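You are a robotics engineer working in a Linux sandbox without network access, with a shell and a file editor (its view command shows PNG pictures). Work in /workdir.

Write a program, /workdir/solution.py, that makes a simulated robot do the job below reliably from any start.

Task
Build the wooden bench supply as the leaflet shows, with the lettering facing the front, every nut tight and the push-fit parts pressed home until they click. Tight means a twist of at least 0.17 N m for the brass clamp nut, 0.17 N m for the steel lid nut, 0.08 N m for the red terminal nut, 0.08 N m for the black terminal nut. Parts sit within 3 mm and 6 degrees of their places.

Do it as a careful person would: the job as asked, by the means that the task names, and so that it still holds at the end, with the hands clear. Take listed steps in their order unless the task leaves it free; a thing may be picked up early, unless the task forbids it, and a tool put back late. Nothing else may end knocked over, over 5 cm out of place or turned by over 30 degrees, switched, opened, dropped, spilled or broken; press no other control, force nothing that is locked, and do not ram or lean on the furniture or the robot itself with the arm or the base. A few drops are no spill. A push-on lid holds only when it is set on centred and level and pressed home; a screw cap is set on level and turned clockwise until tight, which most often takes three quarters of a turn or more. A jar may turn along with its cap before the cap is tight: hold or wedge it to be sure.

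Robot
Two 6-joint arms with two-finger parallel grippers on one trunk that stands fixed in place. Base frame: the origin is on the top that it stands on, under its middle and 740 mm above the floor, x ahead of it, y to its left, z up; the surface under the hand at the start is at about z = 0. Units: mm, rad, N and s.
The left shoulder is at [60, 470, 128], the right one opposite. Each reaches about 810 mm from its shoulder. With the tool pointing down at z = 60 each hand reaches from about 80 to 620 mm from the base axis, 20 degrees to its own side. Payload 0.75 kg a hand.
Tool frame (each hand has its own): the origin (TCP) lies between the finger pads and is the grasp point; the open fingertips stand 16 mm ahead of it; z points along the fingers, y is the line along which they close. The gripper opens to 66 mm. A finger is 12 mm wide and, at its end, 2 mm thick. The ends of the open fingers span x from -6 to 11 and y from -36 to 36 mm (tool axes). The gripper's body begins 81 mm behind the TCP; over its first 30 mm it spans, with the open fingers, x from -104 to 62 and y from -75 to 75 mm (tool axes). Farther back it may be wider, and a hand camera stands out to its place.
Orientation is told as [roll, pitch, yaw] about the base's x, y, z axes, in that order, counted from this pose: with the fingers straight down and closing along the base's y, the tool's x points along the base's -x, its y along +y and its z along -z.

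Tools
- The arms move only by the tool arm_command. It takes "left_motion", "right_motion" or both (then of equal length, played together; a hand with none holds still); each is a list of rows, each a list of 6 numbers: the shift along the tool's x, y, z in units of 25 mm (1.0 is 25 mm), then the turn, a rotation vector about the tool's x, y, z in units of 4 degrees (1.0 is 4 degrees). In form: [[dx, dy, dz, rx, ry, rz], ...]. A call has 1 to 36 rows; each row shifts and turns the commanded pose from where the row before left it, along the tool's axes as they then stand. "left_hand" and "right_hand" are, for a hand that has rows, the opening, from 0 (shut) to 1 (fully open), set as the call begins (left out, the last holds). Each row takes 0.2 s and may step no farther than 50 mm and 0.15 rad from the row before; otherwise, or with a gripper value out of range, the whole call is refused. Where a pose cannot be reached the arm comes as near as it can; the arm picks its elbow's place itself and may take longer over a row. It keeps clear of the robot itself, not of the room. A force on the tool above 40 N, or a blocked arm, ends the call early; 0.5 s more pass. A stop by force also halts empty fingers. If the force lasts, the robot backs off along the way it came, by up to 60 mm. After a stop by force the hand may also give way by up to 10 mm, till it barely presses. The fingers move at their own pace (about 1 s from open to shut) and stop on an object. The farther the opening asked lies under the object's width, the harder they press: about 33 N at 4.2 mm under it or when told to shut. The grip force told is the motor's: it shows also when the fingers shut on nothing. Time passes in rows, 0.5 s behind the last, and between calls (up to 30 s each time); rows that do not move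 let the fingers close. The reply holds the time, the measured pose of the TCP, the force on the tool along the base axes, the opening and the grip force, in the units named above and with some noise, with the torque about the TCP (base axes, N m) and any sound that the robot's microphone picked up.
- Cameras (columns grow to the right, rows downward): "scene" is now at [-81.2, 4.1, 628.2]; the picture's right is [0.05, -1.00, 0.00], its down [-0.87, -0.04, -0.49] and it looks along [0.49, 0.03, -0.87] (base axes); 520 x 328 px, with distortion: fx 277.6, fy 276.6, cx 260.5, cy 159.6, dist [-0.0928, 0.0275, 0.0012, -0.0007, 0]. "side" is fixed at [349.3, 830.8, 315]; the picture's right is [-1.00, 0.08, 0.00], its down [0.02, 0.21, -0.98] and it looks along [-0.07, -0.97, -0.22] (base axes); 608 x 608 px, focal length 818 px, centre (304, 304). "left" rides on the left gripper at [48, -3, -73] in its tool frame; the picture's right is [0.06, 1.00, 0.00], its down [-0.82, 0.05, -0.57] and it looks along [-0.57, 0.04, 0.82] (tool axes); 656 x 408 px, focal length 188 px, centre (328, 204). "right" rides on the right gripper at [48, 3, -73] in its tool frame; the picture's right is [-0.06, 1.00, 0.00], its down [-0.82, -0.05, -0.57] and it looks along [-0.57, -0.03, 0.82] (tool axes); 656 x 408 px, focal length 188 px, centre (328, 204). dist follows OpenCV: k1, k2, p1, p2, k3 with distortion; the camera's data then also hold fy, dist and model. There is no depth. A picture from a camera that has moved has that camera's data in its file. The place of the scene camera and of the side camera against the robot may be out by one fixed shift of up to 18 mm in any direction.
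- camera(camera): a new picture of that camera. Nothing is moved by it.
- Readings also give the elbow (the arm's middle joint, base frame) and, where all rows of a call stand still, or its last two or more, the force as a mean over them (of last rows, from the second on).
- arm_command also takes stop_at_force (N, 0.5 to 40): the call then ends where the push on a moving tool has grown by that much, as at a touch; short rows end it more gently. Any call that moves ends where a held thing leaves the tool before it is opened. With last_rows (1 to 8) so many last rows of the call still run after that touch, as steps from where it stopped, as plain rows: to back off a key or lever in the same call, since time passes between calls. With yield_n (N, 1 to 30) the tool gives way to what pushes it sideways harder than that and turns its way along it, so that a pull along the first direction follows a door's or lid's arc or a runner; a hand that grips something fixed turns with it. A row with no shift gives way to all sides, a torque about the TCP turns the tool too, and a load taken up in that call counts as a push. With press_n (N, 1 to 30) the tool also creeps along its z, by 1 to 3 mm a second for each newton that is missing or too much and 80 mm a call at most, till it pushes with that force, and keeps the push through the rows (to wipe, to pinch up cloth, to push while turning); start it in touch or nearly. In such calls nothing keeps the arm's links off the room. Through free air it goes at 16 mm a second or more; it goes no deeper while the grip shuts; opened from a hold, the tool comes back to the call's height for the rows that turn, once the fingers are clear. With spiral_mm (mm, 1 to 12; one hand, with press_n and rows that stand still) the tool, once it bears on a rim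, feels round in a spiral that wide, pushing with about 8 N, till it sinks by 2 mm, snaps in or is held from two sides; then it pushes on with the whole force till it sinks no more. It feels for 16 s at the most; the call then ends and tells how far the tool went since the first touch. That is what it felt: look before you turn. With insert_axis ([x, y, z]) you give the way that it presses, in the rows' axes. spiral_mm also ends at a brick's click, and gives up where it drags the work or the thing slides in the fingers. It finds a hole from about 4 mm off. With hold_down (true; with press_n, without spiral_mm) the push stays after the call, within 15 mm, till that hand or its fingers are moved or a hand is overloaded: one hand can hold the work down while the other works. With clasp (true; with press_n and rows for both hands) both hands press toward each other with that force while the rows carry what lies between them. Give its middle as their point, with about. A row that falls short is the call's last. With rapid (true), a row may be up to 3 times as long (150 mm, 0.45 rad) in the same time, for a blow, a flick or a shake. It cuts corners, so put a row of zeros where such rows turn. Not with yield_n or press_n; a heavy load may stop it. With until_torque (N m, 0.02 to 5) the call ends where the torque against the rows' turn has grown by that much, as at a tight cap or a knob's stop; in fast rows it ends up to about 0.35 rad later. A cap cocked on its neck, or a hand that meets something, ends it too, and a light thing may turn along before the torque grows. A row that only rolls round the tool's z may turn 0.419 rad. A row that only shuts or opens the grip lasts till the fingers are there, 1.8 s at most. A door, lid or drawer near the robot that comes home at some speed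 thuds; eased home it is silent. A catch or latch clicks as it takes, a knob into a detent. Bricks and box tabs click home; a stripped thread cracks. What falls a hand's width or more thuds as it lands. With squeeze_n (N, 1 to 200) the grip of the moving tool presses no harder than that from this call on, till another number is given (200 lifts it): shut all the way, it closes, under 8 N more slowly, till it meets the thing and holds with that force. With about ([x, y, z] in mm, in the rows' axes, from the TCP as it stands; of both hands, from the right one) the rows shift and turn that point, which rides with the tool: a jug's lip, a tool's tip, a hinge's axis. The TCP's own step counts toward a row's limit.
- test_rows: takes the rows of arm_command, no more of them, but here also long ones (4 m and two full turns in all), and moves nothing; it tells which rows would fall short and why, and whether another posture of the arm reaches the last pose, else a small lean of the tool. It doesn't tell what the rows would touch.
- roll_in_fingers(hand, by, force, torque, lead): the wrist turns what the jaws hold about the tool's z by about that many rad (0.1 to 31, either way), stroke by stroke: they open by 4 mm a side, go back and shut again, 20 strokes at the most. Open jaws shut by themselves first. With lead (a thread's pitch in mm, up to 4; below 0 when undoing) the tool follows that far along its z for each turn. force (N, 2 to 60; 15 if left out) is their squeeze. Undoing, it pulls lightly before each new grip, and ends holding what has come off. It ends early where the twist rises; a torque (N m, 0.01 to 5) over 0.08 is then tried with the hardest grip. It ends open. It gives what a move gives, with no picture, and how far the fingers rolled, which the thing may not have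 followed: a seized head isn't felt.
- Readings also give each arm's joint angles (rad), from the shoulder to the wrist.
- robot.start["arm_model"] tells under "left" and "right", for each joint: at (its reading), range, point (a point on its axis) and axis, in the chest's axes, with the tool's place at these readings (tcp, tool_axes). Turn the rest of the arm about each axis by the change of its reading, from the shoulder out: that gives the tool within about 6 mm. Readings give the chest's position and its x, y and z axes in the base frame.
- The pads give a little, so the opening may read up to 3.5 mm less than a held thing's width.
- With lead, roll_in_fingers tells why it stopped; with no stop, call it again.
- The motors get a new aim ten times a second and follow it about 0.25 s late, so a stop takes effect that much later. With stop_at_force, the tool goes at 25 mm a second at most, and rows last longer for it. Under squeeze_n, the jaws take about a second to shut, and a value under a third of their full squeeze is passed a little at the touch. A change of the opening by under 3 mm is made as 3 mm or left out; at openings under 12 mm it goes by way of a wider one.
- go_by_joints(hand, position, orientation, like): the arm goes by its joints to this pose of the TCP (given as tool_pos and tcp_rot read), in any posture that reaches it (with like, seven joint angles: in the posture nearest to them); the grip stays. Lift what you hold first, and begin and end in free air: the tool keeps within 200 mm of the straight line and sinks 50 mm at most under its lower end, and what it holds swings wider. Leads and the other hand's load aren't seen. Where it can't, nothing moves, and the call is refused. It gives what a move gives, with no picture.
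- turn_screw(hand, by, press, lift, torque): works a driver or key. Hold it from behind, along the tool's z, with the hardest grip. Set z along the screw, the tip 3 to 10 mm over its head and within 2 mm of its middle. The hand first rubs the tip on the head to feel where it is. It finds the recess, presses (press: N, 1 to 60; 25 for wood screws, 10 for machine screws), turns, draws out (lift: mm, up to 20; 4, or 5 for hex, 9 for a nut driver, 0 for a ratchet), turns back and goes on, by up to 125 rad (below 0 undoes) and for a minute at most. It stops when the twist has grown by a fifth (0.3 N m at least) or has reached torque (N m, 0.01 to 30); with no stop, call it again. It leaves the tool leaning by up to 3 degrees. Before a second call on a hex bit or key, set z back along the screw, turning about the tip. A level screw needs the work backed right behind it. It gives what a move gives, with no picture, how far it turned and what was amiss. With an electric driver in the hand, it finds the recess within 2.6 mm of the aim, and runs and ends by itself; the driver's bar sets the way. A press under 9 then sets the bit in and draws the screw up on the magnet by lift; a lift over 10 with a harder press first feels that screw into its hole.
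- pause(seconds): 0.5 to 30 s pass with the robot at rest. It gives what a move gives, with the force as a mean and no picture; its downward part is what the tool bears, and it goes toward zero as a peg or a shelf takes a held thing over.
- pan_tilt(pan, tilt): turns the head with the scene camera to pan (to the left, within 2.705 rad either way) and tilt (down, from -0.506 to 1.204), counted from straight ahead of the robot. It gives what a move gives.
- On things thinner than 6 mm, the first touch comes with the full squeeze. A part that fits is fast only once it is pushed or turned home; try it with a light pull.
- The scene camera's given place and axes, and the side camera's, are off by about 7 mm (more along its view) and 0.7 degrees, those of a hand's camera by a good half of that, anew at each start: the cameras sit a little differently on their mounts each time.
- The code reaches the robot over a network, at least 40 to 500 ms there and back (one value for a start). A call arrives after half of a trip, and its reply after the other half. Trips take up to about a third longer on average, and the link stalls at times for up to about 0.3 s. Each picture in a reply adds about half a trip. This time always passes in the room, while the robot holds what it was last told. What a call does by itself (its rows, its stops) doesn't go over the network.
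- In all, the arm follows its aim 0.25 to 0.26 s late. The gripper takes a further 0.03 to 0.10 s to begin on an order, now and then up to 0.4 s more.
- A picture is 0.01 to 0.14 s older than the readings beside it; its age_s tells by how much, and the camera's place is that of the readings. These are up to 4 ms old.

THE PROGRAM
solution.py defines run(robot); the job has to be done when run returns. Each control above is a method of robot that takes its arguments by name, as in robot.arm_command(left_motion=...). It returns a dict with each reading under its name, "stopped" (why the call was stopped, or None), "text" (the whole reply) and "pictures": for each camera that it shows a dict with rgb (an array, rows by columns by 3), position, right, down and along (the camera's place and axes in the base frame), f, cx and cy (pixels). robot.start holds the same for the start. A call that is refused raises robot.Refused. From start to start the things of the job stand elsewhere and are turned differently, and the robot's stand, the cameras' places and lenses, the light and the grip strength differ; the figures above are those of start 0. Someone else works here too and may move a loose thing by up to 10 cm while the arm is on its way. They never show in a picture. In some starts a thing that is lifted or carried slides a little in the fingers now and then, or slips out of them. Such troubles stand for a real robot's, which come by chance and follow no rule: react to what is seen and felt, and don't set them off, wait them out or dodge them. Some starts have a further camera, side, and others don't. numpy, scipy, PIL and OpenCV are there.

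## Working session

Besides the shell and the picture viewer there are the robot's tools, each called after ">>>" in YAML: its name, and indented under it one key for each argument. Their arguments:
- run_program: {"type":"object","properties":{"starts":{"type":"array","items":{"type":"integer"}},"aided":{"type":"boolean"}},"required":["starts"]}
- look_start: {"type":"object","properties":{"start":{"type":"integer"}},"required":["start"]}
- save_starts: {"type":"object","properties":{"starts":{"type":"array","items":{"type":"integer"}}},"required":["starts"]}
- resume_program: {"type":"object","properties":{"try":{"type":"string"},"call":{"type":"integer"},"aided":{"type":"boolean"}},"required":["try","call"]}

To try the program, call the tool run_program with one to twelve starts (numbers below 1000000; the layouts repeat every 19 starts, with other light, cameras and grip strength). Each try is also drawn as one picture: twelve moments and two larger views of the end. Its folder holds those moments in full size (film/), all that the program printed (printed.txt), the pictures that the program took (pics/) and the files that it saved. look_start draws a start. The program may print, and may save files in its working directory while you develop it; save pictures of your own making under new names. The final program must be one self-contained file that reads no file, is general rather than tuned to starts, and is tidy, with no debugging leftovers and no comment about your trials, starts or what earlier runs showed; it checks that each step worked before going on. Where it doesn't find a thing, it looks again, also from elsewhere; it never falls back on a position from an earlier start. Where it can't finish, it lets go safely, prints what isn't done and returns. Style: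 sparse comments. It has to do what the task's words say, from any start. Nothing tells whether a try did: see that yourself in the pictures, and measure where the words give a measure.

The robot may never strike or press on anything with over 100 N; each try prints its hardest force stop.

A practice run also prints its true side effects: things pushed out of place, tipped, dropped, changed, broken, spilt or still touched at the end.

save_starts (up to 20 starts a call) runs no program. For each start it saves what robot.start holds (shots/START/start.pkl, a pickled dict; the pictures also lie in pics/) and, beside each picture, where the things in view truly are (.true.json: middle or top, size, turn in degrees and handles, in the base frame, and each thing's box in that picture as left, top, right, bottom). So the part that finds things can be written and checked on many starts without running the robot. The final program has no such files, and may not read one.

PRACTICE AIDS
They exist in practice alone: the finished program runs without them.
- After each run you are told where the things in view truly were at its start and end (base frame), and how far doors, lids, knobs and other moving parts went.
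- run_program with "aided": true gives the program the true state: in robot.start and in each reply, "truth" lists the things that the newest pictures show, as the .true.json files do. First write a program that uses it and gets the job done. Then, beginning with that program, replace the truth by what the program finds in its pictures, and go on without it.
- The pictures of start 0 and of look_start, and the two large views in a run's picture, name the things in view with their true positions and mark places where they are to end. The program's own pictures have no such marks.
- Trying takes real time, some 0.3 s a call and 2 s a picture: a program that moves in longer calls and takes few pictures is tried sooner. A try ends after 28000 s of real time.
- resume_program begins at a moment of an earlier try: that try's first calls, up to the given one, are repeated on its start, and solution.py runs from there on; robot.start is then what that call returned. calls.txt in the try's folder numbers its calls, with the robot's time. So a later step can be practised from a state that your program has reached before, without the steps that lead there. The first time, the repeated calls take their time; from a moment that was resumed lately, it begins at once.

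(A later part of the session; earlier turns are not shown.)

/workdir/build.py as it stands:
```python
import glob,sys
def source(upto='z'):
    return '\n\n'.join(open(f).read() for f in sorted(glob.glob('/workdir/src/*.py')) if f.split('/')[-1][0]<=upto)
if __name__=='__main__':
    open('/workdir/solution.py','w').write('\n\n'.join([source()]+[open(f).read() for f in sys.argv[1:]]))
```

```bash
cd /workdir && cat src/m_seat.py src/n_job.py
```

```text
# ---------------------------------------------------------------- seating and fixing parts

PROBES = [(0, 0), (0, 0), *circle(0, 0, 1.4, 6), (0, 0), *circle(0, 0, 2.6, 9)]
EFFORTS = [(2, 0), (4, 0), (5, 1.2), (8, 2), (11, 2)]
PITCH, STROKES = 1.0, 26


class Assembly(Hands):
    """Bringing a held part onto its seat and fixing it there."""

    def observe(self, arm):
        part, view = arm.held, arm.look()
        part.slid = self.check_hold(arm, view, pushed=True).score < 0.25 * arm.clarity and not part.entered
        if part.slid:
            raise Trouble(f'the {part.name} has slid in the fingers')
        self.track(part.host, [view], 1.5, search=False)
        if part.thin:
            self.watch(arm)

    def watch(self, arm):
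        """Has the other hand see from the side how a panel hangs over the case."""
        part, case, watcher = arm.held, self.world.case, self.other(arm)
        if watcher.parked:
            post = self.planner.lookout(watcher, arm)
            if not post:
                return
            watcher.grip(66)
            with contextlib.suppress(Trouble):
                self.go(watcher, *post)
        view = watcher.look()
        view.hide([watcher.bulk[0], *arm.bulk])
        others = [*self.world.near(case.middle, 200, case, *self.world.members[0]), (part.shape, part.pose)]
        fit = Fit(self.world.work(), [view], case.pose, belief((3, 3, 2), (0.5, 0.5, 1)), others)
        if fit.score > 0.25:
            view.pose, view.tool = case.pose @ inv(fit.pose) @ view.pose, arm.pose
            self.check_hold(arm, view)

    @staticmethod
    def seat_pose(arm):
        """The tool's pose at which the held part sits on its seat."""
        return arm.held.seated @ inv(arm.held.local)

    def present(self, arm):
        """Brings the held part over its seat, with a first look at the work from a safe height."""
        part = arm.held
        self.park(self.other(arm))
        part.turn, = self.planner.seating(arm, part, arm.hold)[1] or (part.turn,)
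        rise, views = part.entry + 16, []
        safe = self.world.case.top - apply(part.seated, part.shape.corners)[:, 2].min()
        for height in (safe, rise) if safe > rise + 20 else (rise,):
            for view in self.look_beside(arm, self.seat_pose(arm), height):
                self.check_hold(arm, view)
                views.append(view)
            if views:
                self.track(self.world.case, views)
        views.append(self.look_down(arm, self.seat_pose(arm), rise))
        self.check_hold(arm, views[-1])
        self.track(part.host, views[-3 if part.name == 'lid' else -2:], search=len(views) == 1)
        if part.thin:
            self.watch(arm)

    def engage(self, arm):
        """Feels the held part into the mouth of its seat."""
        part = self.link.awaited = arm.held
        deep = part.entry - part.lead
        arm.line(raised(self.seat_pose(arm), part.entry + 9), 4.0)
        for k, probe in enumerate(PROBES):
            arm.close_in(shift(*probe, part.entry) @ self.seat_pose(arm), part.local[:3, 3], 3.0, 0.6, 7)
            arm.dip(np.clip(part.height - max(deep, part.entry - 2.5), 1, 9), 2)
            for mm, newtons, wiggle in ((0.5, 2.5, 2.5), (2, 5, 0), (2, 6, 2))[:3 if k % 3 == 1 else 2]:
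                if part.height > deep and not part.fast:
                    arm.dip(mm, newtons, wiggle)
            if part.height < max(part.entry - 1.5, part.inside + 1) or k % 3 == 0:
                self.observe(arm)
            if part.engaged and not part.entered and part.height < part.entry - 1.2:
                self.coax(arm)
            if part.entered and (part.inside < part.entry or part.misfit(part.pose)[0] < 2.2):
                return
            arm.dip(-5)
        raise Trouble(f'the {part.name} would not go in')

    def coax(self, arm):
        """Helps on a part that is almost in; a panel with one end in its groove is eased toward that end."""
        part = arm.held
        if part.thin:
            rising = np.sign((inv(part.seated) @ part.pose)[2, 0]) * part.seated[:3, 0]
            arm.line(shift(*-3 * rising) @ arm.pose, free=False)
            arm.dip(1.5, 2, 2.5)
        else:
            arm.dip(2, 8, 1.5)
        self.observe(arm)

    def lower(self, arm):
        """Takes an engaged part down its guide, and eases it on where it sticks."""
        part, stalls = arm.held, 0
        for _ in range(30):
            before = part.height
            if before < part.drop + 1.0 or stalls == len(EFFORTS):
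                break
            if before > part.drop + 7 and stalls < 2:
                arm.line(raised(self.seat_pose(arm), max(before - 8, part.drop + 4)), 3.0, free=False)
                stalls = 1
            else:
                arm.dip(min(before - part.drop, 6), *EFFORTS[stalls])
            stalls = 0 if before - part.height > 4 else stalls + 1
            if stalls == 3 and part.height > part.drop + 4:
                self.observe(arm)
                T = raised(self.seat_pose(arm), part.height)
                if part.misfit(part.pose)[0] > 2:
                    arm.dip(-3)
                    arm.close_in(T, part.local[:3, 3], 1.0, 0.7, 5)
                else:
                    arm.line(raised(T, 1), 3.0, free=False)
        if part.thin or not part.entered:
            self.observe(arm)

    @staticmethod
    def push(arm, part, travel, most):
        """Pushes harder and harder, until the part clicks, the fingers slide or the force is at its limit."""
        for newtons, wiggle in ((5, 0), (10, 0), (13, 1), (18, 0), (23, 0), (27, 0), (31, 0), (36, 0), (42, 0), (50, 0)):
            if part.fast or arm.get('ft_force')[2] > most or travel() < -2:
                break
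            if not arm.dip(np.clip(travel(), 0, 2 if newtons > 5 else 8), newtons, wiggle):
                break

    def let_go(self, arm):
        part = arm.held
        self.release(arm, part.host)
        part.pose = raised(part.seated, 0 if part.fast else max(part.height, 0))
        arm.lift(max(part.top - arm.pose[2, 3] + 24, 30))

    def press(self, part, most):
        """Presses a part down with the fingertips; returns the arm that did it and how high it felt the part to be."""
        options = [(g.cost + reach_cost(arm.hand, part.pose @ g.pose), arm, g) for arm in self.arms for g in press_grips(part)]
        plan = cheapest(options, lambda arm, g: self.planner.crowding(part, part.pose, g, g.width))[1]
        if not plan:
            raise Trouble(f'the {part.name} cannot be pressed')
        arm, grip = plan
        self.inspect(part, self.approach(arm, part, grip))
        arm.grip(grip.width)
        arm.line(raised(part.pose @ grip.pose, 8), 6.0)
        arm.close_in(part.pose @ grip.pose, within=0.8, tries=4)
        bottom = (part.seated @ grip.pose)[2, 3] - 3.5
        self.push(arm, part, lambda: max(arm.pose[2, 3] - bottom, 0), most)
        felt = arm.pose[2, 3] - bottom
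        arm.relax()
        arm.lift(30)
        return arm, felt

    def inspect(self, part, views):
        """Sees how a part lies on its seat."""
        case, covers = self.world.case, part.name == 'lid'
        if covers:
            seen = self.fit(part, views, belief((6, 6, 3), 3), part.pose, spans=(12, 6, 3)).pose
            case.pose = shift(*seen[:2, 3], case.pose[2, 3]) @ spin(Z, heading(seen[:3, 0]))
        self.track(part.host, views, 2.0, search=not covers)
        prior = belief((1.5, 1.5, 3), (0.2 if part.thin else 2, 2, 0.1 if part.turns is ANY_TURN else 2), part.seated)
        guesses = [raised(part.seated, z) for z in {3, round(part.height), *range(0, int(part.entry), 6)}]
        fit = max((self.fit(part, views, prior, g, spans=(6, 3, 2)) for g in guesses), key=lambda f: f.score)
        part.pose = fit.pose
        if fit.score < 0.08 or not part.engaged:
            part.lose()
            raise Trouble(f'the {part.name} is not on its seat')
        return fit

    def seen_home(self, arm, part, mm, degrees):
        arm.grip(66)
        self.inspect(part, [arm.look(), *self.look_beside(arm, arm.pose, 0)])
        _, high, turned = part.misfit(part.pose)
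        return high < mm and turned < degrees

    def secure(self, part):
        """Presses a part that was let go, until it is heard or seen to be home."""
        for most, mm in ((12 + 4 * part.thin, 2.0), (20 + 4 * part.thin, 2.6)) if part.way == 'set' else ((29, None), (37, 1.5)):
            arm, felt = self.press(part, most)
            if part.fast or part.thin and abs(felt) < 2.2 or mm and self.seen_home(arm, part, mm, 4.5):
                return
        raise Trouble(f'the {part.name} did not go home')

    def nut_height(self, arm, nut):
        """Looks at a nut that stands free on its stud."""
        view = arm.look()
        self.track(nut.host, [view], 2.0)
        guesses = [nut.pose, *(raised(nut.seated, z) for z in np.arange(0, nut.entry + 2, 2))]
        fits = [self.fit(nut, [view], belief((0.4, 0.4, 2.5), 0.3), g, spans=(4, 2)) for g in guesses]
        nut.pose = max(fits, key=lambda f: f.score - 0.005 * abs(nut.misfit(f.pose)[1] - nut.height)).pose
        height = nut.height
        nut.pose = raised(nut.seated, max(height, 0))
        return height

    def screw(self, arm, nut):
        """Runs an engaged nut down stroke by stroke, until it resists on its seat in several grips running."""
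        height, grip = nut.height, arm.hold
        askew = gap6(inv(grip.pose), nut.local)
        centred = norm(askew[:2]) < 1.3 and tilt_of(nut.pose[:3, 2], -arm.pose[:3, 2]) < 4
        for k in range(STROKES):
            start = arm.rolled
            try:
                if k > 2 and height > nut.drop - 0.8 and not nut.twists:
                    arm.dip(0.5, 4, 1.5, gap=0)
                twist = centred and self.stroke(arm, nut, height)
            finally:
                height -= PITCH * (arm.rolled - start) / (2 * np.pi)
                drift = nut.misfit(nut.pose)[0] if arm.held else 0
                nut.attach(nut.host, raised(nut.seat, max(height, 0)))
                arm.held = None
            centred, nut.twists = True, [*nut.twists, twist] if twist else []
            arm.relax()
            if twist or drift > 2.5:
                arm.grip(grip.width + 8)
                if len(nut.twists) > 1 and max(nut.twists) > (nut.proof if len(nut.twists) < 4 else nut.torque) and height < 4:
                    return arm.lift(30)
            if drift > 2.5:
                self.centre(arm, nut, grip)
            arm.roll(-ROLL, gap=grip.width + 8)
            height = self.centre(arm, nut, grip)
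            arm.held = nut
            nut.attach(arm)
        raise Trouble(f'the {nut.name} did not come tight')

    def centre(self, arm, nut, grip):
        """Brings the open fingers squarely around a nut on its stud; returns the nut's height."""
        height, T = self.nut_height(arm, nut), nut.pose @ grip.pose
        T = T @ spin(Z, heading(T[:3, :3].T @ arm.pose[:3, 0]))
        if norm(gap6(arm.pose @ shift(z=12), T @ shift(z=12))[:3] * (1, 1, 0.5)) > 0.9 or tilt_of(T[:3, 2], arm.pose[:3, 2]) > 2:
            arm.close_in(T, within=0.5, tries=3)
        return height

    def stroke(self, arm, nut, height):
        """Turns a nut, in short steps where it may meet its seat; returns the twist that it bore there, if any."""
        free = not nut.twists
        arm.dip(0.5 * free, free * (5 if height > nut.drop - 1.5 else 2), gap=0)
        if free and height > 2.4:
            free = arm.roll(min(arm.rolled + (height - 2.3) / PITCH * 2 * np.pi, ROLL), 0.2, still=2, until_torque=0.12)
            if free:
                arm.drags.append(arm.twist)
        drag = np.median(arm.drags or [0.11])
        while arm.rolled < ROLL - 0.35 and nut.misfit(nut.pose)[0] < 3.5:
            twist = not free and self.tighten(arm, nut, drag)
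            if twist:
                return twist
            before = nut.middle
            arm.roll(min(arm.rolled + 0.5, ROLL), 0.17, still=2)
            free = arm.twist < drag + 0.05 and norm((nut.middle - before)[:2]) < 1.6
        return 0.0

    @staticmethod
    def tighten(arm, nut, drag):
        """Twists on in small steps, short of where the fingers walk off; returns the most that the nut bore, if it held out."""
        twists = [arm.twist - drag]
        arm.dip(0, 4)
        start = nut.middle
        while len(twists) < 8 and arm.rolled < ROLL and norm((nut.middle - start)[:2]) < 1.2:
            most, idle = max(twists), len(twists) > 2 and twists[-1] < 0.04 and not nut.twists
            if idle or most > nut.proof + 0.02 or most > max(nut.torque, twists[-1] + 0.05):
                break
            arm.roll(arm.rolled + 0.09, 0.09, still=2)
            twists.append(arm.twist - drag)
        return max(twists) if max(twists) > 0.6 * nut.proof else 0.0
# ---------------------------------------------------------------- the job

ATTEMPTS = 7


class Job(Assembly):
    def prepare(self):
        world = self.world
        world.case.pose, views = calibrate(self.link, self.arms, world.case.shape)
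        world.case_start = world.case.pose
        views += self.survey(SURVEY)
        for arm in self.arms:
            own = [view for view in views if view.arm is arm]
            gains = white_balance(own)
            arm.gains = arm.gains * gains
            for view in own:
                view.balance(gains)
        ELBOW_OUT['right'] = max(ELBOW_OUT['right'], wall_distance(views) - 560)
        world.add_fixture('leaflet', leaflet_solids(Mosaic(views, 0)))
        Finder(world, views).find_all()

    def fit_part(self, part, afresh):
        """Takes a part from wherever it is to its seat and fixes it there; afresh, it is first drawn out of that seat."""
        if part.local is None:
            self.find(part)
        wedged = part.thin and part.height < part.drop + 2
        resumed = part.engaged and not isinstance(part.parent, Arm) and (part.way == 'screw' or wedged or not afresh)
        if resumed:
            part.turn = min(part.turns, key=lambda turn: abs(wrap(heading((inv(part.host.pose) @ part.pose)[:3, 0]) - turn)))
            if part.way == 'push' or wedged:
                return self.secure(part)
        plan = resumed and self.planner.direct(part)[1]
        if plan:
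            arm, grip = plan
            self.inspect(part, self.approach(arm, part, grip))
            self.pick(arm, part, grip)
        else:
            if not any(arm.held for arm in self.arms):
                self.slide_case()
            arm = self.take(part)
            self.present(arm)
            self.engage(arm)
        if part.way == 'push':
            self.push(arm, part, lambda: part.height, 24)
            if not part.fast:
                self.observe(arm)
        else:
            self.lower(arm)
        if not (part.entered or part.engaged and part.way == 'screw'):
            raise Trouble(f'the {part.name} stood beside its place')
        if part.way == 'screw':
            return self.screw(arm, part)
        self.park(self.other(arm))
        self.let_go(arm)
        if not (part.fast or part.way == 'set' and not part.thin and self.seen_home(arm, part, 1.8, 2.4)):
            self.secure(part)

    def back_off(self):
        """Leaves in its seat whatever has got there, and lifts the hands clear."""
        for arm in self.arms:
            with contextlib.suppress(Trouble):
                if arm.held is self.world.case:
                    self.release(arm)
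                elif arm.held and (arm.held.entered or arm.held.engaged and arm.held.way == 'screw'):
                    self.let_go(arm)
                elif not arm.parked:
                    arm.relax()
                    if not arm.held:
                        arm.grip(arm.gap + 8)
                    arm.lift(np.clip(200 - arm.pose[2, 3], 0, 45))

    def install(self, part):
        """Fits a part, and tries again from whatever state a mishap leaves."""
        for attempt in range(ATTEMPTS):
            try:
                if (attempt % 3 == 2 or part.slid) and isinstance(part.parent, Arm):
                    self.stow(part.parent)
                part.slid = False
                self.fit_part(part, attempt % 3 == 0)
                break
            except Trouble as trouble:
                print(f'While fitting the {part.name}: {trouble}.')
                self.back_off()
            if part.fast:
                break
        else:
            raise Trouble(f'the {part.name} could not be fitted')
        part.attach(part.host, part.seat @ spin(Z, part.turn))
        part.done, self.link.awaited = True, None

    def finish(self):
        """Lays down what the hands still hold and takes them clear."""
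        self.back_off()
        for arm in self.arms:
            with contextlib.suppress(Trouble):
                if arm.held:
                    self.stow(arm)
                self.park(arm)
        left = [part.name for part in self.world.parts if not part.done]
        print('Not done: ' + ', '.join(left) + '.' if left else 'The bench supply is built.')


def run(robot):
    job = Job(robot)
    try:
        job.prepare()
        for part in job.world.parts:
            job.install(part)
    except Trouble as trouble:
        print(f'Stopped: {trouble}.')
    finally:
        job.finish()
```

```bash
cd /workdir && rm -f resume.txt && cp -r src src_ctx13 && python3 build.py xdev.py xskill.py e9.py && python3 -c "import ast;ast.parse(open('solution.py').read())" && cat xdev.py xskill.py e9.py
```

```text
np.set_printoptions(precision=1,suppress=True,linewidth=200)
import pickle,os,re,time
NAMES={'transformer':'ring transformer','disc':'steel clamp disc','brass nut':'brass clamp nut','board':'green regulator board','heat sink':'finned heat sink','capacitor':'blue smoothing capacitor','back panel':'black back panel','front panel':'cream front panel','lid':'plywood supply lid','lid nut':'steel lid nut','voltmeter':'black panel voltmeter','outlet':'blue charging outlet','switch':'red rocker switch','knob':'white voltage knob','case':'plywood supply case'}
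def pack(v,tag):
    return dict(tag=tag,h=v.arm.hand,png=cv2.imencode('.png',v.rgb)[1],gains=np.ones(3),pose=v.pose,tool=v.tool,gap=v.gap,f=v.f,centre=v.centre)
def g6(A,B): return gap6(A,B)*[1,1,1,1/DEG,1/DEG,1/DEG]
class Overtime(Exception): pass
LIMIT=[1e18]
class Spy:
    def __init__(s,robot,n=0): s.r,s.n,s.start,s.Refused,s.truth,s.log=robot,n,robot.start,robot.Refused,robot.start.get('truth',[]),open('log.txt','w');s.rec=open('rec.pkl','wb')
    def __getattr__(s,k):
        def f(**a):
            if time.time()>LIMIT[0]: raise Overtime()
            s.n+=1;r=getattr(s.r,k)(**a)
            if k!='camera': pickle.dump((s.n,k,a,{x:y for x,y in r.items() if x not in('pictures','truth','text')}),s.rec);s.rec.flush()
            if r.get('truth'):
                s.truth=r['truth']
                for t in s.truth:
                    if 'case' in t['name']:
                        c=np.r_[t['centre'][:2],t['yaw']]
                        if 'c' in vars(s) and abs(c-s.c).max()>1.5: note('   ! case moved',c-s.c,'by call',s.n);abs(c-s.c).max()>8 and print('   ! case moved',c-s.c,'by call',s.n)
                        if 'c' not in vars(s) or abs(c-s.c).max()>1.5: s.c=c
            if re.search('crack|thud',r['text']): print('  #',s.n,extra(r)[-60:])
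            if k!='camera': s.log.write(f"#{s.n} {k} { {x:(len(y) if x.endswith('motion') else y) for x,y in a.items()} }\n{r['text']}\n");s.log.flush()
            return r
        return f
def extra(r): return ' | '.join(l for l in r['text'].split('\n') if not re.match(r'(time_s|left[_ ]|right[_ ]|chest|head pan|stops so far|$)',l))
def note(*a):
    with open('notes.txt','a') as f: print(*a,file=f)
SHOTS=[0]
def shot(name,views,items,size=330):
    ims=[]
    for view in views:
        uvs=[view.project(apply(T,Outline(view,s,T,(),1.5).points)) for s,T in items]
        u=uvs[0] if len(uvs[0]) else np.array([[0,0],view.size]);c=(u.min(0)+u.max(0))/2;r=max((u.max(0)-u.min(0)).max()/2+14,30);k=size/2/r
        im=cv2.warpAffine(np.clip(view.rgb[...,::-1],0,255).astype(np.uint8),np.array([[-k,0,size/2+c[0]*k],[0,-k,size/2+c[1]*k]]),(size,size),flags=cv2.INTER_CUBIC)
        for j,uv in enumerate(uvs):
            for p in np.rint((c-uv)*k+size/2).astype(int):
                if 0<=p.min() and p.max()<size: im[p[1],p[0]]=[(0,255,255),(255,0,255),(255,255,0)][j%3]
        for col,w in(((0,0,0),3),((255,255,255),1)): cv2.putText(im,name,(3,14),0,.45,col,w)
        ims.append(im)
    SHOTS[0]+=1;os.makedirs('o',exist_ok=True);cv2.imwrite(f'o/{SHOTS[0]:03d}_{name.split()[0]}.png',np.hstack(ims))
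def save(job,tag):
    ids={id(t):k for k,t in enumerate(job.world.things+job.arms)}
    pickle.dump(dict(n=job.link.robot.n,arms=[{k:v for k,v in vars(a).items() if k not in('link','held','hold')} for a in job.arms],held=[ids.get(id(a.held)) for a in job.arms],holds=[a.hold and vars(a.hold) for a in job.arms],
        things=[(ids.get(id(t.parent)),{k:v for k,v in vars(t).items() if k in('local','done','turn','fast','last_seen')}) for t in job.world.things],elbow=dict(ELBOW_OUT),start=job.world.case_start,
        leaflet=[(s.low,s.high) for t in job.world.things if t.name=='leaflet' for s in t.shape.solids]),open(f'ck_{tag}.pkl','wb'));note('ck',tag,job.link.robot.n)
def load_job(job,d):
    job.world.case_start=d.get('start',d['things'][0][1]['local'])
    if d['leaflet']: job.world.add_fixture('leaflet',[Solid(a,b,WHITE) for a,b in d['leaflet']])
    allt=job.world.things+job.arms;ELBOW_OUT.update(d['elbow'])
    for a,v,h,g in zip(job.arms,d['arms'],d['held'],d['holds']):
        vars(a).update(v);a.held=None if h is None else allt[h]
        if g:
            a.hold=Grip.__new__(Grip);vars(a.hold).update(g)
            if h is not None and hasattr(allt[h],'seat'): a.hold=next((k for k in seat_grips(allt[h]) if np.allclose(k.pose,a.hold.pose)),a.hold)
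    for t,(p,v) in zip(job.world.things,d['things']): vars(t).update(v);t.parent=None if p is None else allt[p]
    return job
def restore(robot,path):
    d=pickle.load(open(path,'rb'));spy=Spy(robot,d['n']);spy.start=dict(robot.start,pictures={h:spy.camera(camera=h)['pictures'][h] for h in SIDE})
    if 'left_tool_pos' not in spy.start: spy.start=dict(spy.pause(seconds=.5),pictures=spy.start['pictures'])
    return load_job(Job(spy),d)
def tpose(t): return shift(*t['centre'][:2])@spin(Z,t['yaw'])
def from_truth(job,tr):
    W=job.world;tr=list(tr)
    for p in W.parts:
        t=next((t for t in tr if t['name']==NAMES.get(p.name)),None)
        if t is None: continue
        tr.remove(t);T=tpose(t)@shift(z=t['foot_top_z'][0])
        p.pose=T@{'board':shift(z=1.6),'lid':shift(z=7),'voltmeter':shift(z=14),'heat sink':shift(z=9)@spin(X,103)@shift(z=-12.5),'capacitor':shift(0,12.5,11)@spin(X,90),
          'switch':shift(z=7.7)@spin(Y,-82),'outlet':shift(0,-2,7.8)@spin(X,79)}.get(p.name,np.eye(4))
        if p.name=='front panel': W.rack.pose=tpose(t)
    for p in W.parts:
        if p.name in('heat sink','capacitor','switch','outlet') and p.local is not None:
            T=p.nearest_rest(p.pose);p.pose=raised(T,min(W.support(p,T),6))
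def true_in_case(job,name):
    r=job.link.robot;r.camera(camera='scene');c=[t for t in r.truth if t['name']==NAMES['case']][0]
    return [(apply(inv(tpose(c)),t['centre']).round(1).tolist(),'yaw',round(wrap(t['yaw']-c['yaw'])),'tilt',t['tilt'],t['foot_top_z']) for t in r.truth if t['name']==NAMES[name]],c['centre'][:2],c['yaw']
def part(job,name,k=0): return [p for p in job.world.parts if p.name==name][k]
import traceback
def safe(f,*a,**k):
    try: return f(*a,**k)
    except Overtime: raise
    except Exception: note('HOOK',traceback.format_exc()[-300:])
def hook(cls,name,after,before=lambda *a,**k:None):
    f=getattr(cls,name)
    def g(*a,**k):
        b=safe(before,*a,**k);r=f(*a,**k);safe(after,r,b,*a,**k);return r
    setattr(cls,name,g)
JOB=[None]
def N(): return '#%d'%JOB[0].link.robot.n
def perr(p): return g6(np.eye(4),inv(p.seated)@p.pose)
def keep(name,V,**more):
    os.makedirs('k',exist_ok=True);W=JOB[0].world
    pickle.dump(dict(views=[pack(v,name) for v in V],poses=[None if t.local is None else t.pose for t in W.things],held=[isinstance(t.parent,Arm) for t in W.things],truth=JOB[0].link.robot.truth,**more),open(f'k/{JOB[0].link.robot.n:04d}_{name.replace(" ","_")}.pkl','wb'))
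def _m(ok,P0,job,p,V,*a,**k):
    s=Finder(job.world,V).judge(p,p.pose)[0];shot(f'{p.name} pick {s:.2f} {N()}',V,[(p.shape,p.pose)]);note(N(),f' measure {p.name} {ok} {s:.2f}',g6(P0,p.pose));keep('measure '+p.name,V,before=P0)
hook(Hands,'measure',_m,lambda job,p,*a,**k:p.pose)
def _t(F,P0,job,p,V,*a,**k): shot(p.name+' host %.2f '%F.score+N(),V,[(p.shape,p.pose)]);note(N(),f'   track {p.name} {F.score:.2f} n{F.count:.0f}',g6(P0,p.pose))
hook(Hands,'track',_t,lambda job,p,*a,**k:p.pose)
def _h(F,L,job,arm,v,**k): p=arm.held;shot(p.name+' held %.2f '%F.score+N(),[v],[(p.shape,v.tool@p.local)]);note(N(),f'   hold {F.score:.2f}',g6(L,p.local),arm.get('finger_gap'));keep('hold '+p.name,[v],before=L,local=p.local)
hook(Hands,'check_hold',_h,lambda job,arm,v,**k:arm.held.local)
def _c(e,n,arm,*a,**k):
    if arm.held: note(N(),f'  close_in({arm.link.robot.n-n})',perr(arm.held) if hasattr(arm.held,'seat') else '')
hook(Arm,'close_in',_c,lambda arm,*a,**k:arm.link.robot.n)
hook(Arm,'dip',lambda r,b,arm,mm,*a,**k:(mm>0.5 or not k) and note(N(),'     dip %.1f'%mm,*a,perr(arm.held)[:3] if arm.held else arm.pose[:3,3],arm.get('ft_force').round(),extra(arm.link.reply)))
hook(Assembly,'observe',lambda r,b,job,arm,*a,**k:note('     seen',perr(arm.held),verdict(job,arm.held)))
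hook(Assembly,'present',lambda r,b,job,arm,*a,**k:note(N(),'presented',perr(arm.held),verdict(job,arm.held)))
hook(Arm,'roll',lambda r,b,arm,to,*a,**k:arm.held and note(N(),'     roll %.2f lag %.3f tw %.2f'%(arm.rolled,SIDE[arm.hand]*arm.aim[5]-arm.rolled,arm.twist),perr(arm.held)[:3],arm.get('ft_force').round(),arm.get('finger_gap'),extra(arm.link.reply)[:70]))
def truths(p): return [t for t in JOB[0].link.robot.truth if t['name']==NAMES.get(p.name)]
hook(Assembly,'nut_height',lambda r,b,job,arm,p:note(N(),'   nut at %.1f'%r,[t['foot_top_z'] for t in truths(p)]))
def _i(F,b,job,p,V): shot(p.name+' inspect %.2f '%F.score+N(),V,[(p.shape,p.pose)]);note(N(),'  inspect %.2f'%F.score,perr(p),verdict(job,p))
hook(Assembly,'inspect',_i,lambda job,p,V:keep('inspect '+p.name,V))
def _f(r,b,job,p,arm,g,*a): note(N(),'fetch',p.name,arm.hand,r,'lean %.0f'%tilt_of(arm.pose[:3,2],-Z),g6(inv(g.pose),p.local) if r else '')
hook(Hands,'fetch',_f)
for _n in('put_down','hand_over','find','find_case','press','lower'): hook(Job,_n,lambda r,b,job,*a,_n=_n,**k:note(N(),_n,'done'))
def _s(r,b,arm,*a,**k):
    e=extra(arm.link.reply)
    if e and 'torque grew' not in e and not e.startswith(('right joints','left joints')): note(N(),'      !',e[:200])
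hook(Arm,'send',_s)
hook(Assembly,'present',lambda *a:None,lambda job,arm:save(job,'held%d'%job.world.parts.index(arm.held)))
import collections
STAT=collections.Counter()
for _c,_n in((Job,'put_down'),(Job,'find'),(Job,'press'),(Job,'find_case'),(Job,'stroke'),(Job,'fetch')): hook(_c,_n,lambda *a,**k:None,lambda *a,_n=_n,**k:STAT.update([_n]))
hook(Arm,'close_in',lambda r,b,arm,T,*a,**k:a[1:2]==(3.0,) and STAT.update(['probe']))
def verdict(job,p):
    "true misfit of a part, in the case's frame"
    r=job.link.robot;c=[t for t in r.truth if t['name']==NAMES['case']];U=truths(p)
    if not c or not U: return ''
    C=tpose(c[0]);S=inv(job.world.case.pose)@p.seated;k=apply(S,p.shape.corners);m=(k.min(0)+k.max(0))/2
    t=min(U,key=lambda t:norm(apply(inv(C),t['centre'])-m));d=apply(inv(C),t['centre'])-m
    return 'true %.0f %.0f %.0f yaw %s tilt %s'%(*d,'-' if p.turns is ANY_TURN else round(wrap(t['yaw']-c[0]['yaw'])),t['tilt'])+(' h%.0f'%np.diff(t['foot_top_z'])[0])*int(p.thin)
def _d(r,t0,job,p):
    line=' '.join([N(),p.name,'snap'*p.fast,verdict(job,p),'%.0fs'%(time.time()-t0),*(f'{k}{v}' for k,v in STAT.items() if v>1 or k not in('fetch','probe'))]);STAT.clear()
    print(line,file=open('sum.txt','a'));note('==',line);save(job,'done%d'%job.world.parts.index(p))
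hook(Job,'install',_d,lambda job,p:time.time())
_fit=Job.fit_part
def _fp(job,p,a):
    try: return _fit(job,p,a)
    except Trouble as e: note(N(),'TROUBLE',e);print(N(),p.name,'TROUBLE',e,file=open('sum.txt','a'));raise
Job.fit_part=_fp
import sys
def print(*a,file=None,_p=print,**k): _p(*a,file=file or open('said.txt','a'),**k)
def say(*a): sys.stdout.write(' '.join(map(str,a))+'\n')
def begin(robot):
    if os.path.exists('/workdir/resume.txt'):
        JOB[0]=restore(robot,open('/workdir/resume.txt').read().strip());return JOB[0]
    job=JOB[0]=Job(Spy(robot));job.prepare();print('missing',[p.name for p in job.world.parts if p.local is None],ELBOW_OUT);save(job,'prep');return job
SKIP=()
def run(robot):
    t0=time.time();job=begin(robot);bad=[]
    for k,p in enumerate(job.world.parts):
        if not p.done and k not in SKIP:
            LIMIT[0]=min(time.time()+1100,t0+6600)
            try: job.install(p)
            except Exception as e:
                bad.append(p.name);say(N(),p.name,type(e).__name__,'' if isinstance(e,(Trouble,Overtime)) else traceback.format_exc()[-400:])
                if len(bad)>2 or p.name=='lid' or time.time()>t0+6600: return
                LIMIT[0]=time.time()+200
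                try:
                    job.back_off()
                    for a in job.arms:
                        if a.held: job.stow(a)
                except Exception as e: say('cannot go on',e);return
                job.link.awaited=None
    LIMIT[0]=1e18;job.finish();say('end %.0f s'%(time.time()-t0),N(),bad)
```

```bash
cd /workdir && cat src/i_kit.py src/k_plan.py
```

```text
# ---------------------------------------------------------------- the parts and their places

ROUND = [rot(Z * a * DEG) @ Y for a in range(0, 180, 15)]
ANY_TURN = range(0, 360, 15)
EITHER_WAY = UPRIGHT, ON_SIDE


class Thing:
    """A shape with a pose that rides on a parent: another thing, an arm, or none for the table.

    rests: the ways in which it may lie, the usual one first; racked: where the rack may hold it.
    A pinch is (point, closing axes, width).
    """

    def __init__(self, name, solids, pinches=(), rests=(UPRIGHT,), racked=None, rolls=False):
        self.name, self.shape = name, Shape(solids, matt=name == 'transformer')
        self.pinches, self.rests, self.racked, self.rolls = pinches, [self.grounded(T) for T in rests], racked, rolls
        self.parent, self.local, self.last_seen = None, None, None
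        self.way, self.turns, self.done, self.thin = 'set', (0,), False, False

    @property
    def pose(self):
        return self.local if self.parent is None else self.parent.pose @ self.local

    @pose.setter
    def pose(self, T):
        self.local = T if self.parent is None else inv(self.parent.pose) @ T

    @property
    def middle(self):
        return apply(self.pose, self.shape.middle)

    @property
    def top(self):
        return apply(self.pose, self.shape.corners)[:, 2].max()

    def grounded(self, T):
        """The pose of like tilt in which the thing lies on the table, over the origin."""
        return shift(*-apply(T, self.shape.middle)[:2], -apply(T, self.shape.corners)[:, 2].min()) @ T

    def nearest_rest(self, T):
        """The pose on the table that is most like T."""
        ups = [rest[2, :3] for rest in self.rests] + [T[2, :3] * (1, 1, 0)] * int(self.rolls and abs(T[2, 2]) < 0.7)
        R = lean(T[:3, :3] @ min(ups, key=lambda up: tilt_of(up, T[2, :3])), Z) @ T[:3, :3]
        return shift(*apply(T, self.shape.middle)[:2]) @ self.grounded(frame(R=R))

    def looks_round(self, T):
        return self.turns is ANY_TURN and abs(T[2, 2]) > 0.9

    def attach(self, parent, local=None):
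        self.local = (self.pose if parent is None else inv(parent.pose) @ self.pose) if local is None else local
        self.parent = parent

    def lose(self):
        self.last_seen = self.pose
        self.parent, self.local = None, None


class Part(Thing):
    """A part with its seat on a host.

    way: how it is fixed; entry: how far above the seat it first meets the host; lead: how much deeper it is surely in;
    turns: the turns that fit; drop: how far above the seat it slides on by itself or meets its thread;
    low: pinches that leave its top free for the other hand; spare: pinches that only serve to carry it.
    """

    def __init__(self, name, solids, host, seat, way, entry, lead, pinches, turns=(0,), low=(), spare=(),
                 torque=0.0, drop=0.0, **more):
        super().__init__(name, solids, pinches, **more)
        self.host, self.seat, self.way, self.entry, self.lead = host, shift(*seat), way, entry, lead
        self.turns, self.turn, self.low, self.spare, self.torque, self.drop = turns, 0, low, spare, torque, drop
        self.thin, self.proof = pinches[0][2] < 4, max(1.2 * torque, 0.15)
        self.inside = max(entry - 0.8 * lead, drop + (3 if entry < drop + 1 else 1.5))
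        self.fast, self.slid, self.twists, self.shuffles = False, False, [], 0

    @property
    def seated(self):
        return self.host.pose @ self.seat @ spin(Z, self.turn)

    @property
    def height(self):
        return (inv(self.seated) @ self.pose)[2, 3]

    @property
    def lift(self):
        """How far its most raised corner is above its place."""
        return (apply(inv(self.seated) @ self.pose, self.shape.corners) - self.shape.corners)[:, 2].max()

    def misfit(self, T):
        """How far a pose is beside the seat, above it, and turned from it in degrees."""
        D = inv(self.seated) @ T
        turned = 0 if self.turns is ANY_TURN else min(abs(wrap(heading(D[:3, 0]) + self.turn - a)) for a in self.turns)
        return norm(D[:2, 3]), D[2, 3], max(tilt_of(D[:3, 2]), turned)

    @property
    def engaged(self):
        """Whether the part is in the mouth of its seat or deeper."""
        aside, high, turned = self.misfit(self.pose)
        return aside < (4 if high > self.entry - 15 else 7) and -5 < high < self.inside + self.lead / 2 and turned < 12

    @property
    def entered(self):
        """Whether it is so deep that it stays when let go."""
        return self.fast or self.engaged and self.height < self.inside and self.lift < self.inside + max(0.4 * self.lead, 0.8)


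def round_part(name, solids, host, seat, way, entry, lead, *heights, rests=(UPRIGHT, ON_SIDE, UPSIDE_DOWN), **more):
    width = 2 * max(norm(s.low[:, :2], axis=1).mean() for s in solids) - 0.2
    pinches = [((0, 0, height), ROUND, width) for height in heights]
    return Part(name, solids, host, seat, way, entry, lead, pinches, ANY_TURN, rests=rests, rolls=True, **more)


def panel(name, colour, case, y, slot, **more):
    return Part(name, [box(-69.5, 69.5, -1.5, 1.5, 0, 60, colour)], case, (0, y, 12), 'set', 60, 5,
                [((x, 0, 30), [Y], 3) for x in (0, -20, 20)], low=[((x, 0, 48), [Y], 3) for x in (-45, 45)],
                drop=16, rests=(), racked=shift(0, slot, 6), **more)


def kit():
    """The case and its parts, in the leaflet's order."""
    case = Thing('case', case_solids(), [((70.5 * k, y, 62), [X], 9) for y in (0, -30, 25) for k in SIDES])
    board = Part('board', board_solids(), case, (0, -36, 22.6), 'set', 6, 3, [((0, -11, 8), [X], 9.6), ((0, -11, 10), [Y], 15.4)])
    lid = Part('lid', lid_solids(), case, (0, 0, 78), 'set', 20, 5, [((x, 34.5, 22.5), [Y], 11.5) for x in (0, -10, 10)])
    parts = [
        round_part('transformer', transformer_solids(), case, (0, 42, 13), 'set', 44, 5, 20, rests=EITHER_WAY),
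        round_part('disc', disc_solids(), case, (0, 42, 43), 'set', 14, 4, 3, 5.2, drop=3.5,
                   spare=[((0, 0, 7.2), ROUND, 19)], racked=shift(-28, -209, 16)),
        round_part('brass nut', nut_solids(11.65, 4.3, 16, BRASS), case, (0, 42, 47), 'screw', 10, 2, 10.5, torque=0.17, drop=6.5),
        board,
        Part('heat sink', sink_solids(), board, (24, 0, 0), 'push', 5, 3, [((0, 2, 23), [X], 32)],
             low=[((0, 1, 6), [X], 32)], spare=[((0, 3, 15), [Z], 30)], rests=[spin(X, 103), spin(X, -90)]),
        Part('capacitor', capacitor_solids(), board, (-22, 0, 0), 'push', 5, 3, [((0, 0, 23), ROUND, 22)],
             low=[((0, 0, 6), ROUND, 22)], spare=[((0, 0, 13), [Z], 33.5)], rests=[ON_SIDE], rolls=True),
        panel('back panel', BLACK, case, 79, 45, turns=(0, 180)),
        panel('front panel', CREAM, case, -79, 0),
        lid,
        *(round_part('lid nut', nut_solids(10.68, 4, 15, STEEL), lid, (54 * k, 62, 0), 'screw', 14.3, 4, 10,
                     torque=0.17, drop=3) for k in SIDES),
        Part('outlet', outlet_solids(), lid, (8, -12, 0), 'push', 12, 4,
             [((0, 0, 6), [Y], 16), ((0, 0, 6), [X], 23.6)], (0, 180), spare=[((0, 3, -2), [Z], 20)],
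             rests=[spin(X, 79), UPRIGHT, UPSIDE_DOWN]),
        Part('voltmeter', voltmeter_solids(), lid, (-35.65, -12, 0), 'push', 14, 4, [((0, 0, 6), [Y], 29.8), ((0, 0, 6), [X], 48.6)],
             rests=[UPRIGHT, spin(X, 82), spin(X, -82), UPSIDE_DOWN]),
        Part('switch', switch_solids(), lid, (43.85, -12, 0), 'push', 12, 4, [((0, 0, 6), [Y], 22), ((0, 0, 6), [X], 16)],
             spare=[((3, 0, -1), [Z], 22)], rests=[spin(Y, -82), UPRIGHT, spin(Y, 82)]),
        *(round_part(name, nut_solids(8.1, 0.1, 13, colour), lid, (x, -58, 9.3), 'screw', 5.2, 1, 9, rests=EITHER_WAY,
                     torque=0.08, drop=5) for name, colour, x in (('red nut', RED, -48), ('black nut', BLACK, -8))),
        round_part('knob', knob_solids(), lid, (44, -58, 2), 'push', 11.5, 2.5, 11)]
    return case, parts
# ---------------------------------------------------------------- choosing grips

LEANS = (0, 7, -7, 14, -14, 21, -21, 28, -28, 35, -35, 42, -42)
SPARE, ROLL = 13, 2.8


class Grip:
    """A way to hold a part: the tool's pose in the part's frame, the width held, and a cost."""

    def __init__(self, point, axis, approach, width, cost, pad):
        R = np.c_[np.cross(axis, approach), axis, approach]
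        self.point, self.width, self.cost = point, width, cost
        self.pose = frame(point - R @ (pad, 0, 12), R)
        self.opening = min(width + SPARE, 66)


def grips(part, pinches, down=-Z, leans=LEANS, pad=2.0):
    """Grips that come from the direction down, in the part's frame, leaning about their closing axis."""
    found = []
    for rank, (point, axes, width) in enumerate(pinches):
        for axis in (sign * a for a in axes for sign in SIDES if abs(a @ down) < 0.35):
            straight = unit(down - (down @ axis) * axis)
            found += [Grip(np.array(point, float), axis, rot(axis * a * DEG) @ straight, width,
                           0.7 * rank + 0.1 * abs(a) + 3 * abs(axis @ down), pad) for a in leans]
    return found


def turning_grips(part, P, Q):
    """Grips that can lift a part from pose P and lay it down in pose Q."""
    far = tilt_of(P[2, :3], Q[2, :3]) > 45
    found = grips(part, [*part.pinches, *part.low, *part.spare], -unit(P[2, :3] + Q[2, :3]), LEANS[:5] if far else LEANS)
    return [g for g in found if max(abs(T[2, :3] @ g.pose[:3, 1]) for T in (P, Q)) < 0.3]


@functools.lru_cache(None)
def seat_grips(part):
    return grips(part, part.pinches, leans=(0,), pad=0.0) if part.way == 'screw' else grips(part, part.pinches, leans=LEANS[:-2])


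def press_grips(part):
    """Poses of the nearly shut fingertips just over the top of a part, toward its higher end unless it is a push fit."""
    (_, y, _), axes, width = part.pinches[0]
    slope = (inv(part.seated) @ part.pose)[2] / DEG
    y = {'lid': y, 'board': 11 * np.clip(slope[1] / 2, -1, 1)}.get(part.name, 0)
    end = 0.6 * part.shape.corners[:, 0].max()
    places = [0] if part.way == 'push' else [end * np.clip(slope[0], -1, 1), np.copysign(end, slope[0])]
    tops = [100 - part.shape.cast(np.array([x + 1e-3, y + 1e-3, 100.0]), -Z[None])[0][0] for x in places]
    axes = axes if part.way == 'push' else [X, Y][:1 + (width > 6)]
    return grips(part, [((x, y, top + 8), axes, 5) for x, top in zip(places, tops)], leans=LEANS[:7], pad=3.8)


def reach_cost(hand, T, rise=25, roll=0.0, stretched=STRETCHED):
    """What it costs an arm to work at a pose and above it; infinite out of reach."""
    least = min(slack(hand, T, stretched), slack(hand, raised(T, rise), stretched))
    return np.inf if least < 0 else 10 * max(0.15 - least, 0) + 0.2 * abs(joints(hand, T)[5] - roll)


def stretch(nut, seat):
    """How far the nearer arm has to stretch from shoulder to wrist to hold a nut over its seat."""
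    return min(norm(seat[:3, 3] + Z * (HAND + nut.entry + 35) - shoulder(hand)) for hand in SIDE)


def cheapest(options, more):
    """The option of least cost among (cost, ...), where more(option) adds a slow part to the cost."""
    best, least = None, np.inf
    for option in sorted(options, key=lambda o: o[0]):
        if option[0] >= least:
            break
        cost = option[0] + more(*option[1:])
        if cost < least:
            best, least = option[1:], cost
    return least, best


def few(options, more, count):
    """For each arm, the first few of some (cost, arm, ...) whose slow cost is finite, with that cost added."""
    found = []
    for option in sorted(options, key=lambda o: o[0]):
        if option[0] < np.inf and sum(f[1] is option[1] for f in found) < count:
            found += [(option[0] + cost, *option[1:]) for cost in [more(*option[1:])] if cost < np.inf]
    return found


def backed(T, mm):
    return T @ shift(z=-mm)


class Planner:
    def __init__(self, world, arms):
        self.world, self.arms, self.failed = world, arms, []

    def crowding(self, part, P, grip, opening):
        """The cost of coming down on a part at pose P with a grip; infinite if the hand would hit something."""
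        obstacles, cost = self.world.placed(part), 0.0
        for rise in (0, 12, 30, 60):
            T = raised(P @ grip.pose, rise)
            rooms = self.world.hand_rooms(T, opening, obstacles)
            if min(rooms.min(), self.world.hand_rooms(T, opening, [(part.shape, P)]).min()) < 0:
                return np.inf
            cost = max(cost, 0.06 * (np.maximum(6 - rooms, 0) ** 2).sum())
        gaps = np.array([gap6(T, P @ grip.pose) for T in self.failed]).reshape(-1, 6) / (20, 20, 20, 0.3, 0.3, 0.3)
        return cost + 3 * np.exp(-(gaps ** 2).sum(1)).sum()

    def pick_cost(self, part, grip, P=None):
        return self.crowding(part, part.pose if P is None else P, grip, grip.opening)

    def seating(self, arm, part, grip):
        """The cost of seating a part held with a grip, and the best turn."""
        roll = -ROLL * SIDE[arm.hand] * (part.way == 'screw')
        seats = {turn: raised(part.host.pose @ part.seat @ spin(Z, turn), part.drop) for turn in part.turns}
        far = part.way == 'screw' and stretch(part, seats[0]) > 590
        rise, limit = (part.entry + 9 - part.drop, OVERSTRETCHED) if far else (part.entry + 12, STRETCHED)
        options = [(reach_cost(arm.hand, S @ grip.pose, rise, roll, limit), turn) for turn, S in seats.items()]
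        return cheapest(options, lambda turn: self.crowding(part, seats[turn], grip, grip.width + 9))

    def direct(self, part):
        """The best (arm, grip) that takes a part from where it stands straight to its seat."""
        if tilt_of(part.pose[:3, 2]) > 30:
            return np.inf, None
        options = [(grip.cost + reach_cost(arm.hand, part.pose @ grip.pose), arm, grip) for arm in self.arms for grip in seat_grips(part)]

        def more(arm, grip):
            cost = self.seating(arm, part, grip)[0]
            return cost + self.pick_cost(part, grip) if cost < np.inf else cost
        return cheapest(options, more)

    def finals(self, part, count=4):
        """Some good (cost, arm, grip) for seating a part."""
        options = [(g.cost, arm, g) for arm in self.arms for g in seat_grips(part)]
        if part.turns is ANY_TURN:
            options = [o for o in options if abs(o[2].pose[1, 1]) > 0.999]
        return few(options, lambda arm, grip: self.seating(arm, part, grip)[0], count)

    def picks(self, part, P, among, count=4):
        """Some good (cost, arm, grip) for lifting a part from pose P."""
        options = [(g.cost + reach_cost(arm.hand, P @ g.pose), arm, g) for arm in self.arms for g in among]
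        return few(options, lambda arm, grip: self.pick_cost(part, grip, P), count)

    def meeting(self, part, giver, given, taken):
        """The cost of passing a part from one grip to another, and the part's pose for it."""
        least = np.inf
        for (a, gap_a), (b, gap_b) in itertools.permutations(((given, given.opening), (taken, taken.opening))):
            body = [(s, a.pose) for s in (fingers(round(a.width)), gripper_body())]
            for back, gap in ((0, b.width), (0, gap_b), (12, gap_b), (35, gap_b)):
                points, berth = hand_points(round(gap))
                points = apply(backed(b.pose, back), points)
                least = min(least, *((s.distance(apply(inv(T), points)) - 2 * berth + 0.8).min() for s, T in body))
        if least < 0.5:
            return np.inf, None
        taker, = [arm for arm in self.arms if arm is not giver]
        across, down = unit(given.pose[:3, 2] - taken.pose[:3, 2]), unit(given.pose[:3, 2] + taken.pose[:3, 2])
        level = np.c_[Y * SIDE[giver.hand], -Z, -X * SIDE[giver.hand]] @ np.c_[across, down, np.cross(across, down)].T
        poses = [shift(x, 0, 215) @ spin(Z, a) @ spin(Y, b) @ frame(R=level)
                 for x in (170, 240) for a, b in itertools.product((0, -25, 25), repeat=2)]
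        costs = [reach_cost(giver.hand, H @ given.pose) + reach_cost(taker.hand, H @ taken.pose) for H in poses]
        return min(costs) + 0.3 * max(5 - least, 0) ** 2, poses[np.argmin(costs)]

    def handover(self, part, held=None):
        """The best (giver, its grip, the taker's grip, meeting pose) for a part that lies loose, or is held as (arm, grip)."""
        for count in (10, 40):
            picks = [(0, *held)] if held else self.picks(part, part.pose, grips(part, part.low, -part.pose[2, :3]), count + 4)
            finals = self.finals(part, count)
            options = [(a + b, giver, given, taken) for a, giver, given in picks for b, taker, taken in finals if taker is not giver]
            best = cheapest(options, lambda *option: self.meeting(part, *option)[0])[1]
            if best:
                return (*best, self.meeting(part, *best)[1])
        return None

    def spots(self, part):
        """Places on the table with room around a part."""
        grid = np.mgrid[90:430:20, -420:421:20, 10:11].reshape(3, -1).T.astype(float)
        room = np.min([shape.distance(apply(inv(T), grid), 150.0) for shape, T in self.world.placed(part)], 0) - part.shape.radius
        room = np.minimum(room, 45) - 0.2 * np.maximum(norm(grid[:, None] - [shoulder(h) for h in SIDE], axis=2).min(1) - 480, 0)
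        found = []
        for k in np.argsort(-room + 0.03 * np.abs(grid[:, 1])):
            if room[k] > 14 and len(found) < 24 and all(norm(grid[k] - p) > 45 for _, p in found):
                found.append((0.08 * (45 - room[k]), grid[k]))
        return [(cost, shift(*p[:2])) for cost, p in found]

    def staging(self, part, rest, then=None):
        """The best (arm, grip, pose) for laying a part down in a rest, where one of some (cost, arm, grip) can take it next."""
        picks, options = self.picks(part, part.pose, turning_grips(part, part.pose, rest)), []
        for (cost, spot), yaw in itertools.product(self.spots(part) if picks else (), range(0, 360, 30)):
            Q = spot @ spin(Z, yaw) @ rest
            steps = [min(((c + reach_cost(arm.hand, Q @ g.pose), arm, g) for c, arm, g in among), key=lambda o: o[0])
                     for among in (picks, then) if among]
            options.append((cost + sum(step[0] for step in steps), *steps[0][1:], Q, steps[-1][2]))
        cost, best = cheapest(options, lambda arm, grip, Q, after: sum(self.pick_cost(part, g, Q) for g in (grip, after)))
        return cost, best and best[:3]

    def aside(self, part):
        return self.staging(part, part.grounded(part.nearest_rest(part.pose)))

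    def resting(self, arm):
        """The best pose for laying down the part that an arm holds, as it is held."""
        part = arm.held
        rests = [*part.rests, part.grounded(part.pose)]
        places = [(cost + 10 * (rest is rests[-1]), spot @ spin(Z, yaw) @ rest)
                  for cost, spot in self.spots(part) for yaw in range(0, 360, 45) for rest in rests]
        options = [(cost + reach_cost(arm.hand, Q @ inv(part.local)), Q) for cost, Q in [*places, (2, part.last_seen)]]
        return cheapest(options, lambda Q: self.pick_cost(part, arm.hold, Q))[1]

    def closer(self, part):
        """The best (arm, grip, pose) that leaves a part easier to take for its seat."""
        rests = [part.grounded(part.nearest_rest(part.pose)), *part.rests]
        rests = [R for R in rests if tilt_of(R[2, :3], part.pose[2, :3]) < 105]
        for rest in sorted(rests, key=lambda R: tilt_of(R[:3, 2]) // 60 + tilt_of(R[2, :3], part.pose[2, :3]) / 200):
            if tilt_of(rest[:3, 2]) < 30:
                then = self.finals(part)
            elif part.low:
                takers = {taker for _, taker, _ in self.finals(part, 1)}
                then = [(g.cost, arm, g) for arm in self.arms if takers - {arm} for g in grips(part, part.low, -rest[2, :3], (0, 21, -21))]
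            else:
                better = min((R for R in part.rests if tilt_of(R[2, :3], rest[2, :3]) < 105), key=lambda R: tilt_of(R[:3, 2]))
                then = [(g.cost, arm, g) for arm in self.arms for g in turning_grips(part, rest, better)]
            cost, best = self.staging(part, rest, sorted(then, key=lambda o: o[0])[:8])
            if best:
                return cost, best
        return np.inf, None

    def lookout(self, watcher, arm):
        """A pose from which one hand sees the face of the panel that the other lowers."""
        part = arm.held
        own, options = heading(shoulder(watcher.hand) - part.middle), []
        for turn, far, pitch in itertools.product(range(-75, 76, 15), (170, 200, 240), (-10, -25)):
            out = rot(Z * (own + turn) * DEG) @ X
            T = tool(part.middle + far * out + 30 * Z, own + turn + 180, pitch)
            options.append((reach_cost(watcher.hand, T) + far / 50 + 2 / (0.1 + abs(out @ part.pose[:3, 1])), T))
        obstacles = [*self.world.placed(), *((shape, raised(T, -z)) for shape, T in arm.bulk for z in (0, 35, 70))]
        return cheapest(options, lambda T: 0 if self.world.hand_rooms(T, 66, obstacles).min() > MARGIN else np.inf)[1]

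    def strain(self, C):
        """How far the seats still to be reached lie beyond the arms' easy reach, with the case at pose C."""
        seats = [(part, C @ (np.eye(4) if part.host is self.world.case else part.host.seat) @ part.seat)
                 for part in self.world.parts if part.way == 'screw' and not part.done]
        return sum(max(stretch(*seat) - 578, 0) for seat in seats)

    def case_move(self):
        """(arm, grip, pose) for sliding the case within reach, or None if that gains nothing."""
        case = self.world.case
        if self.strain(case.pose) < 8 or self.world.part('lid').done:
            return None
        loose = [(t.shape, t.pose) for t in self.world.things if t.local is not None and t.parent is None and t is not case]
        rim = case.shape.skin(6.0)
        rim = np.r_[rim, rim[rim[:, 2] < 5] * (1, 1, 0) + Z * 8][(np.abs(np.r_[rim, rim[rim[:, 2] < 5]][:, :2]) > (74, 84)).any(1)]
        steps = [np.array([x, y, 0, 0, 0, a * DEG]) for x in range(-42, 15, 7) for y in range(-42, 43, 7) for a in (0, -8, 8, -16, 16)]
        before = gap6(self.world.case_start, case.pose)
        steps = [d for d in steps if not d.any() or norm((before + d)[:2]) < 40 and abs(before[5] + d[5]) < 20 * DEG]
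        options = [(self.strain(nudge(case.pose, d)) + 0.05 * norm(d[:3]) + 8 * abs(d[5]), d) for d in steps]

        def room(T):
            return min(shape.distance(apply(inv(P) @ T, rim)).min() for shape, P in loose)

        needed = min(room(case.pose) - 0.5, 7)
        cost, best = cheapest(options, lambda d: 0 if all(room(nudge(case.pose, d * k)) > needed for k in (1, 0.66, 0.33)) else np.inf)
        if cost > self.strain(case.pose) - 3:
            return None
        goal = nudge(case.pose, best[0])
        picks = [(c + reach_cost(arm.hand, goal @ g.pose), arm, g) for c, arm, g in self.picks(case, case.pose, grips(case, case.pinches))]
        cost, best = cheapest(picks, lambda arm, grip: self.pick_cost(case, grip, goal))
        return best and (*best, goal)
```

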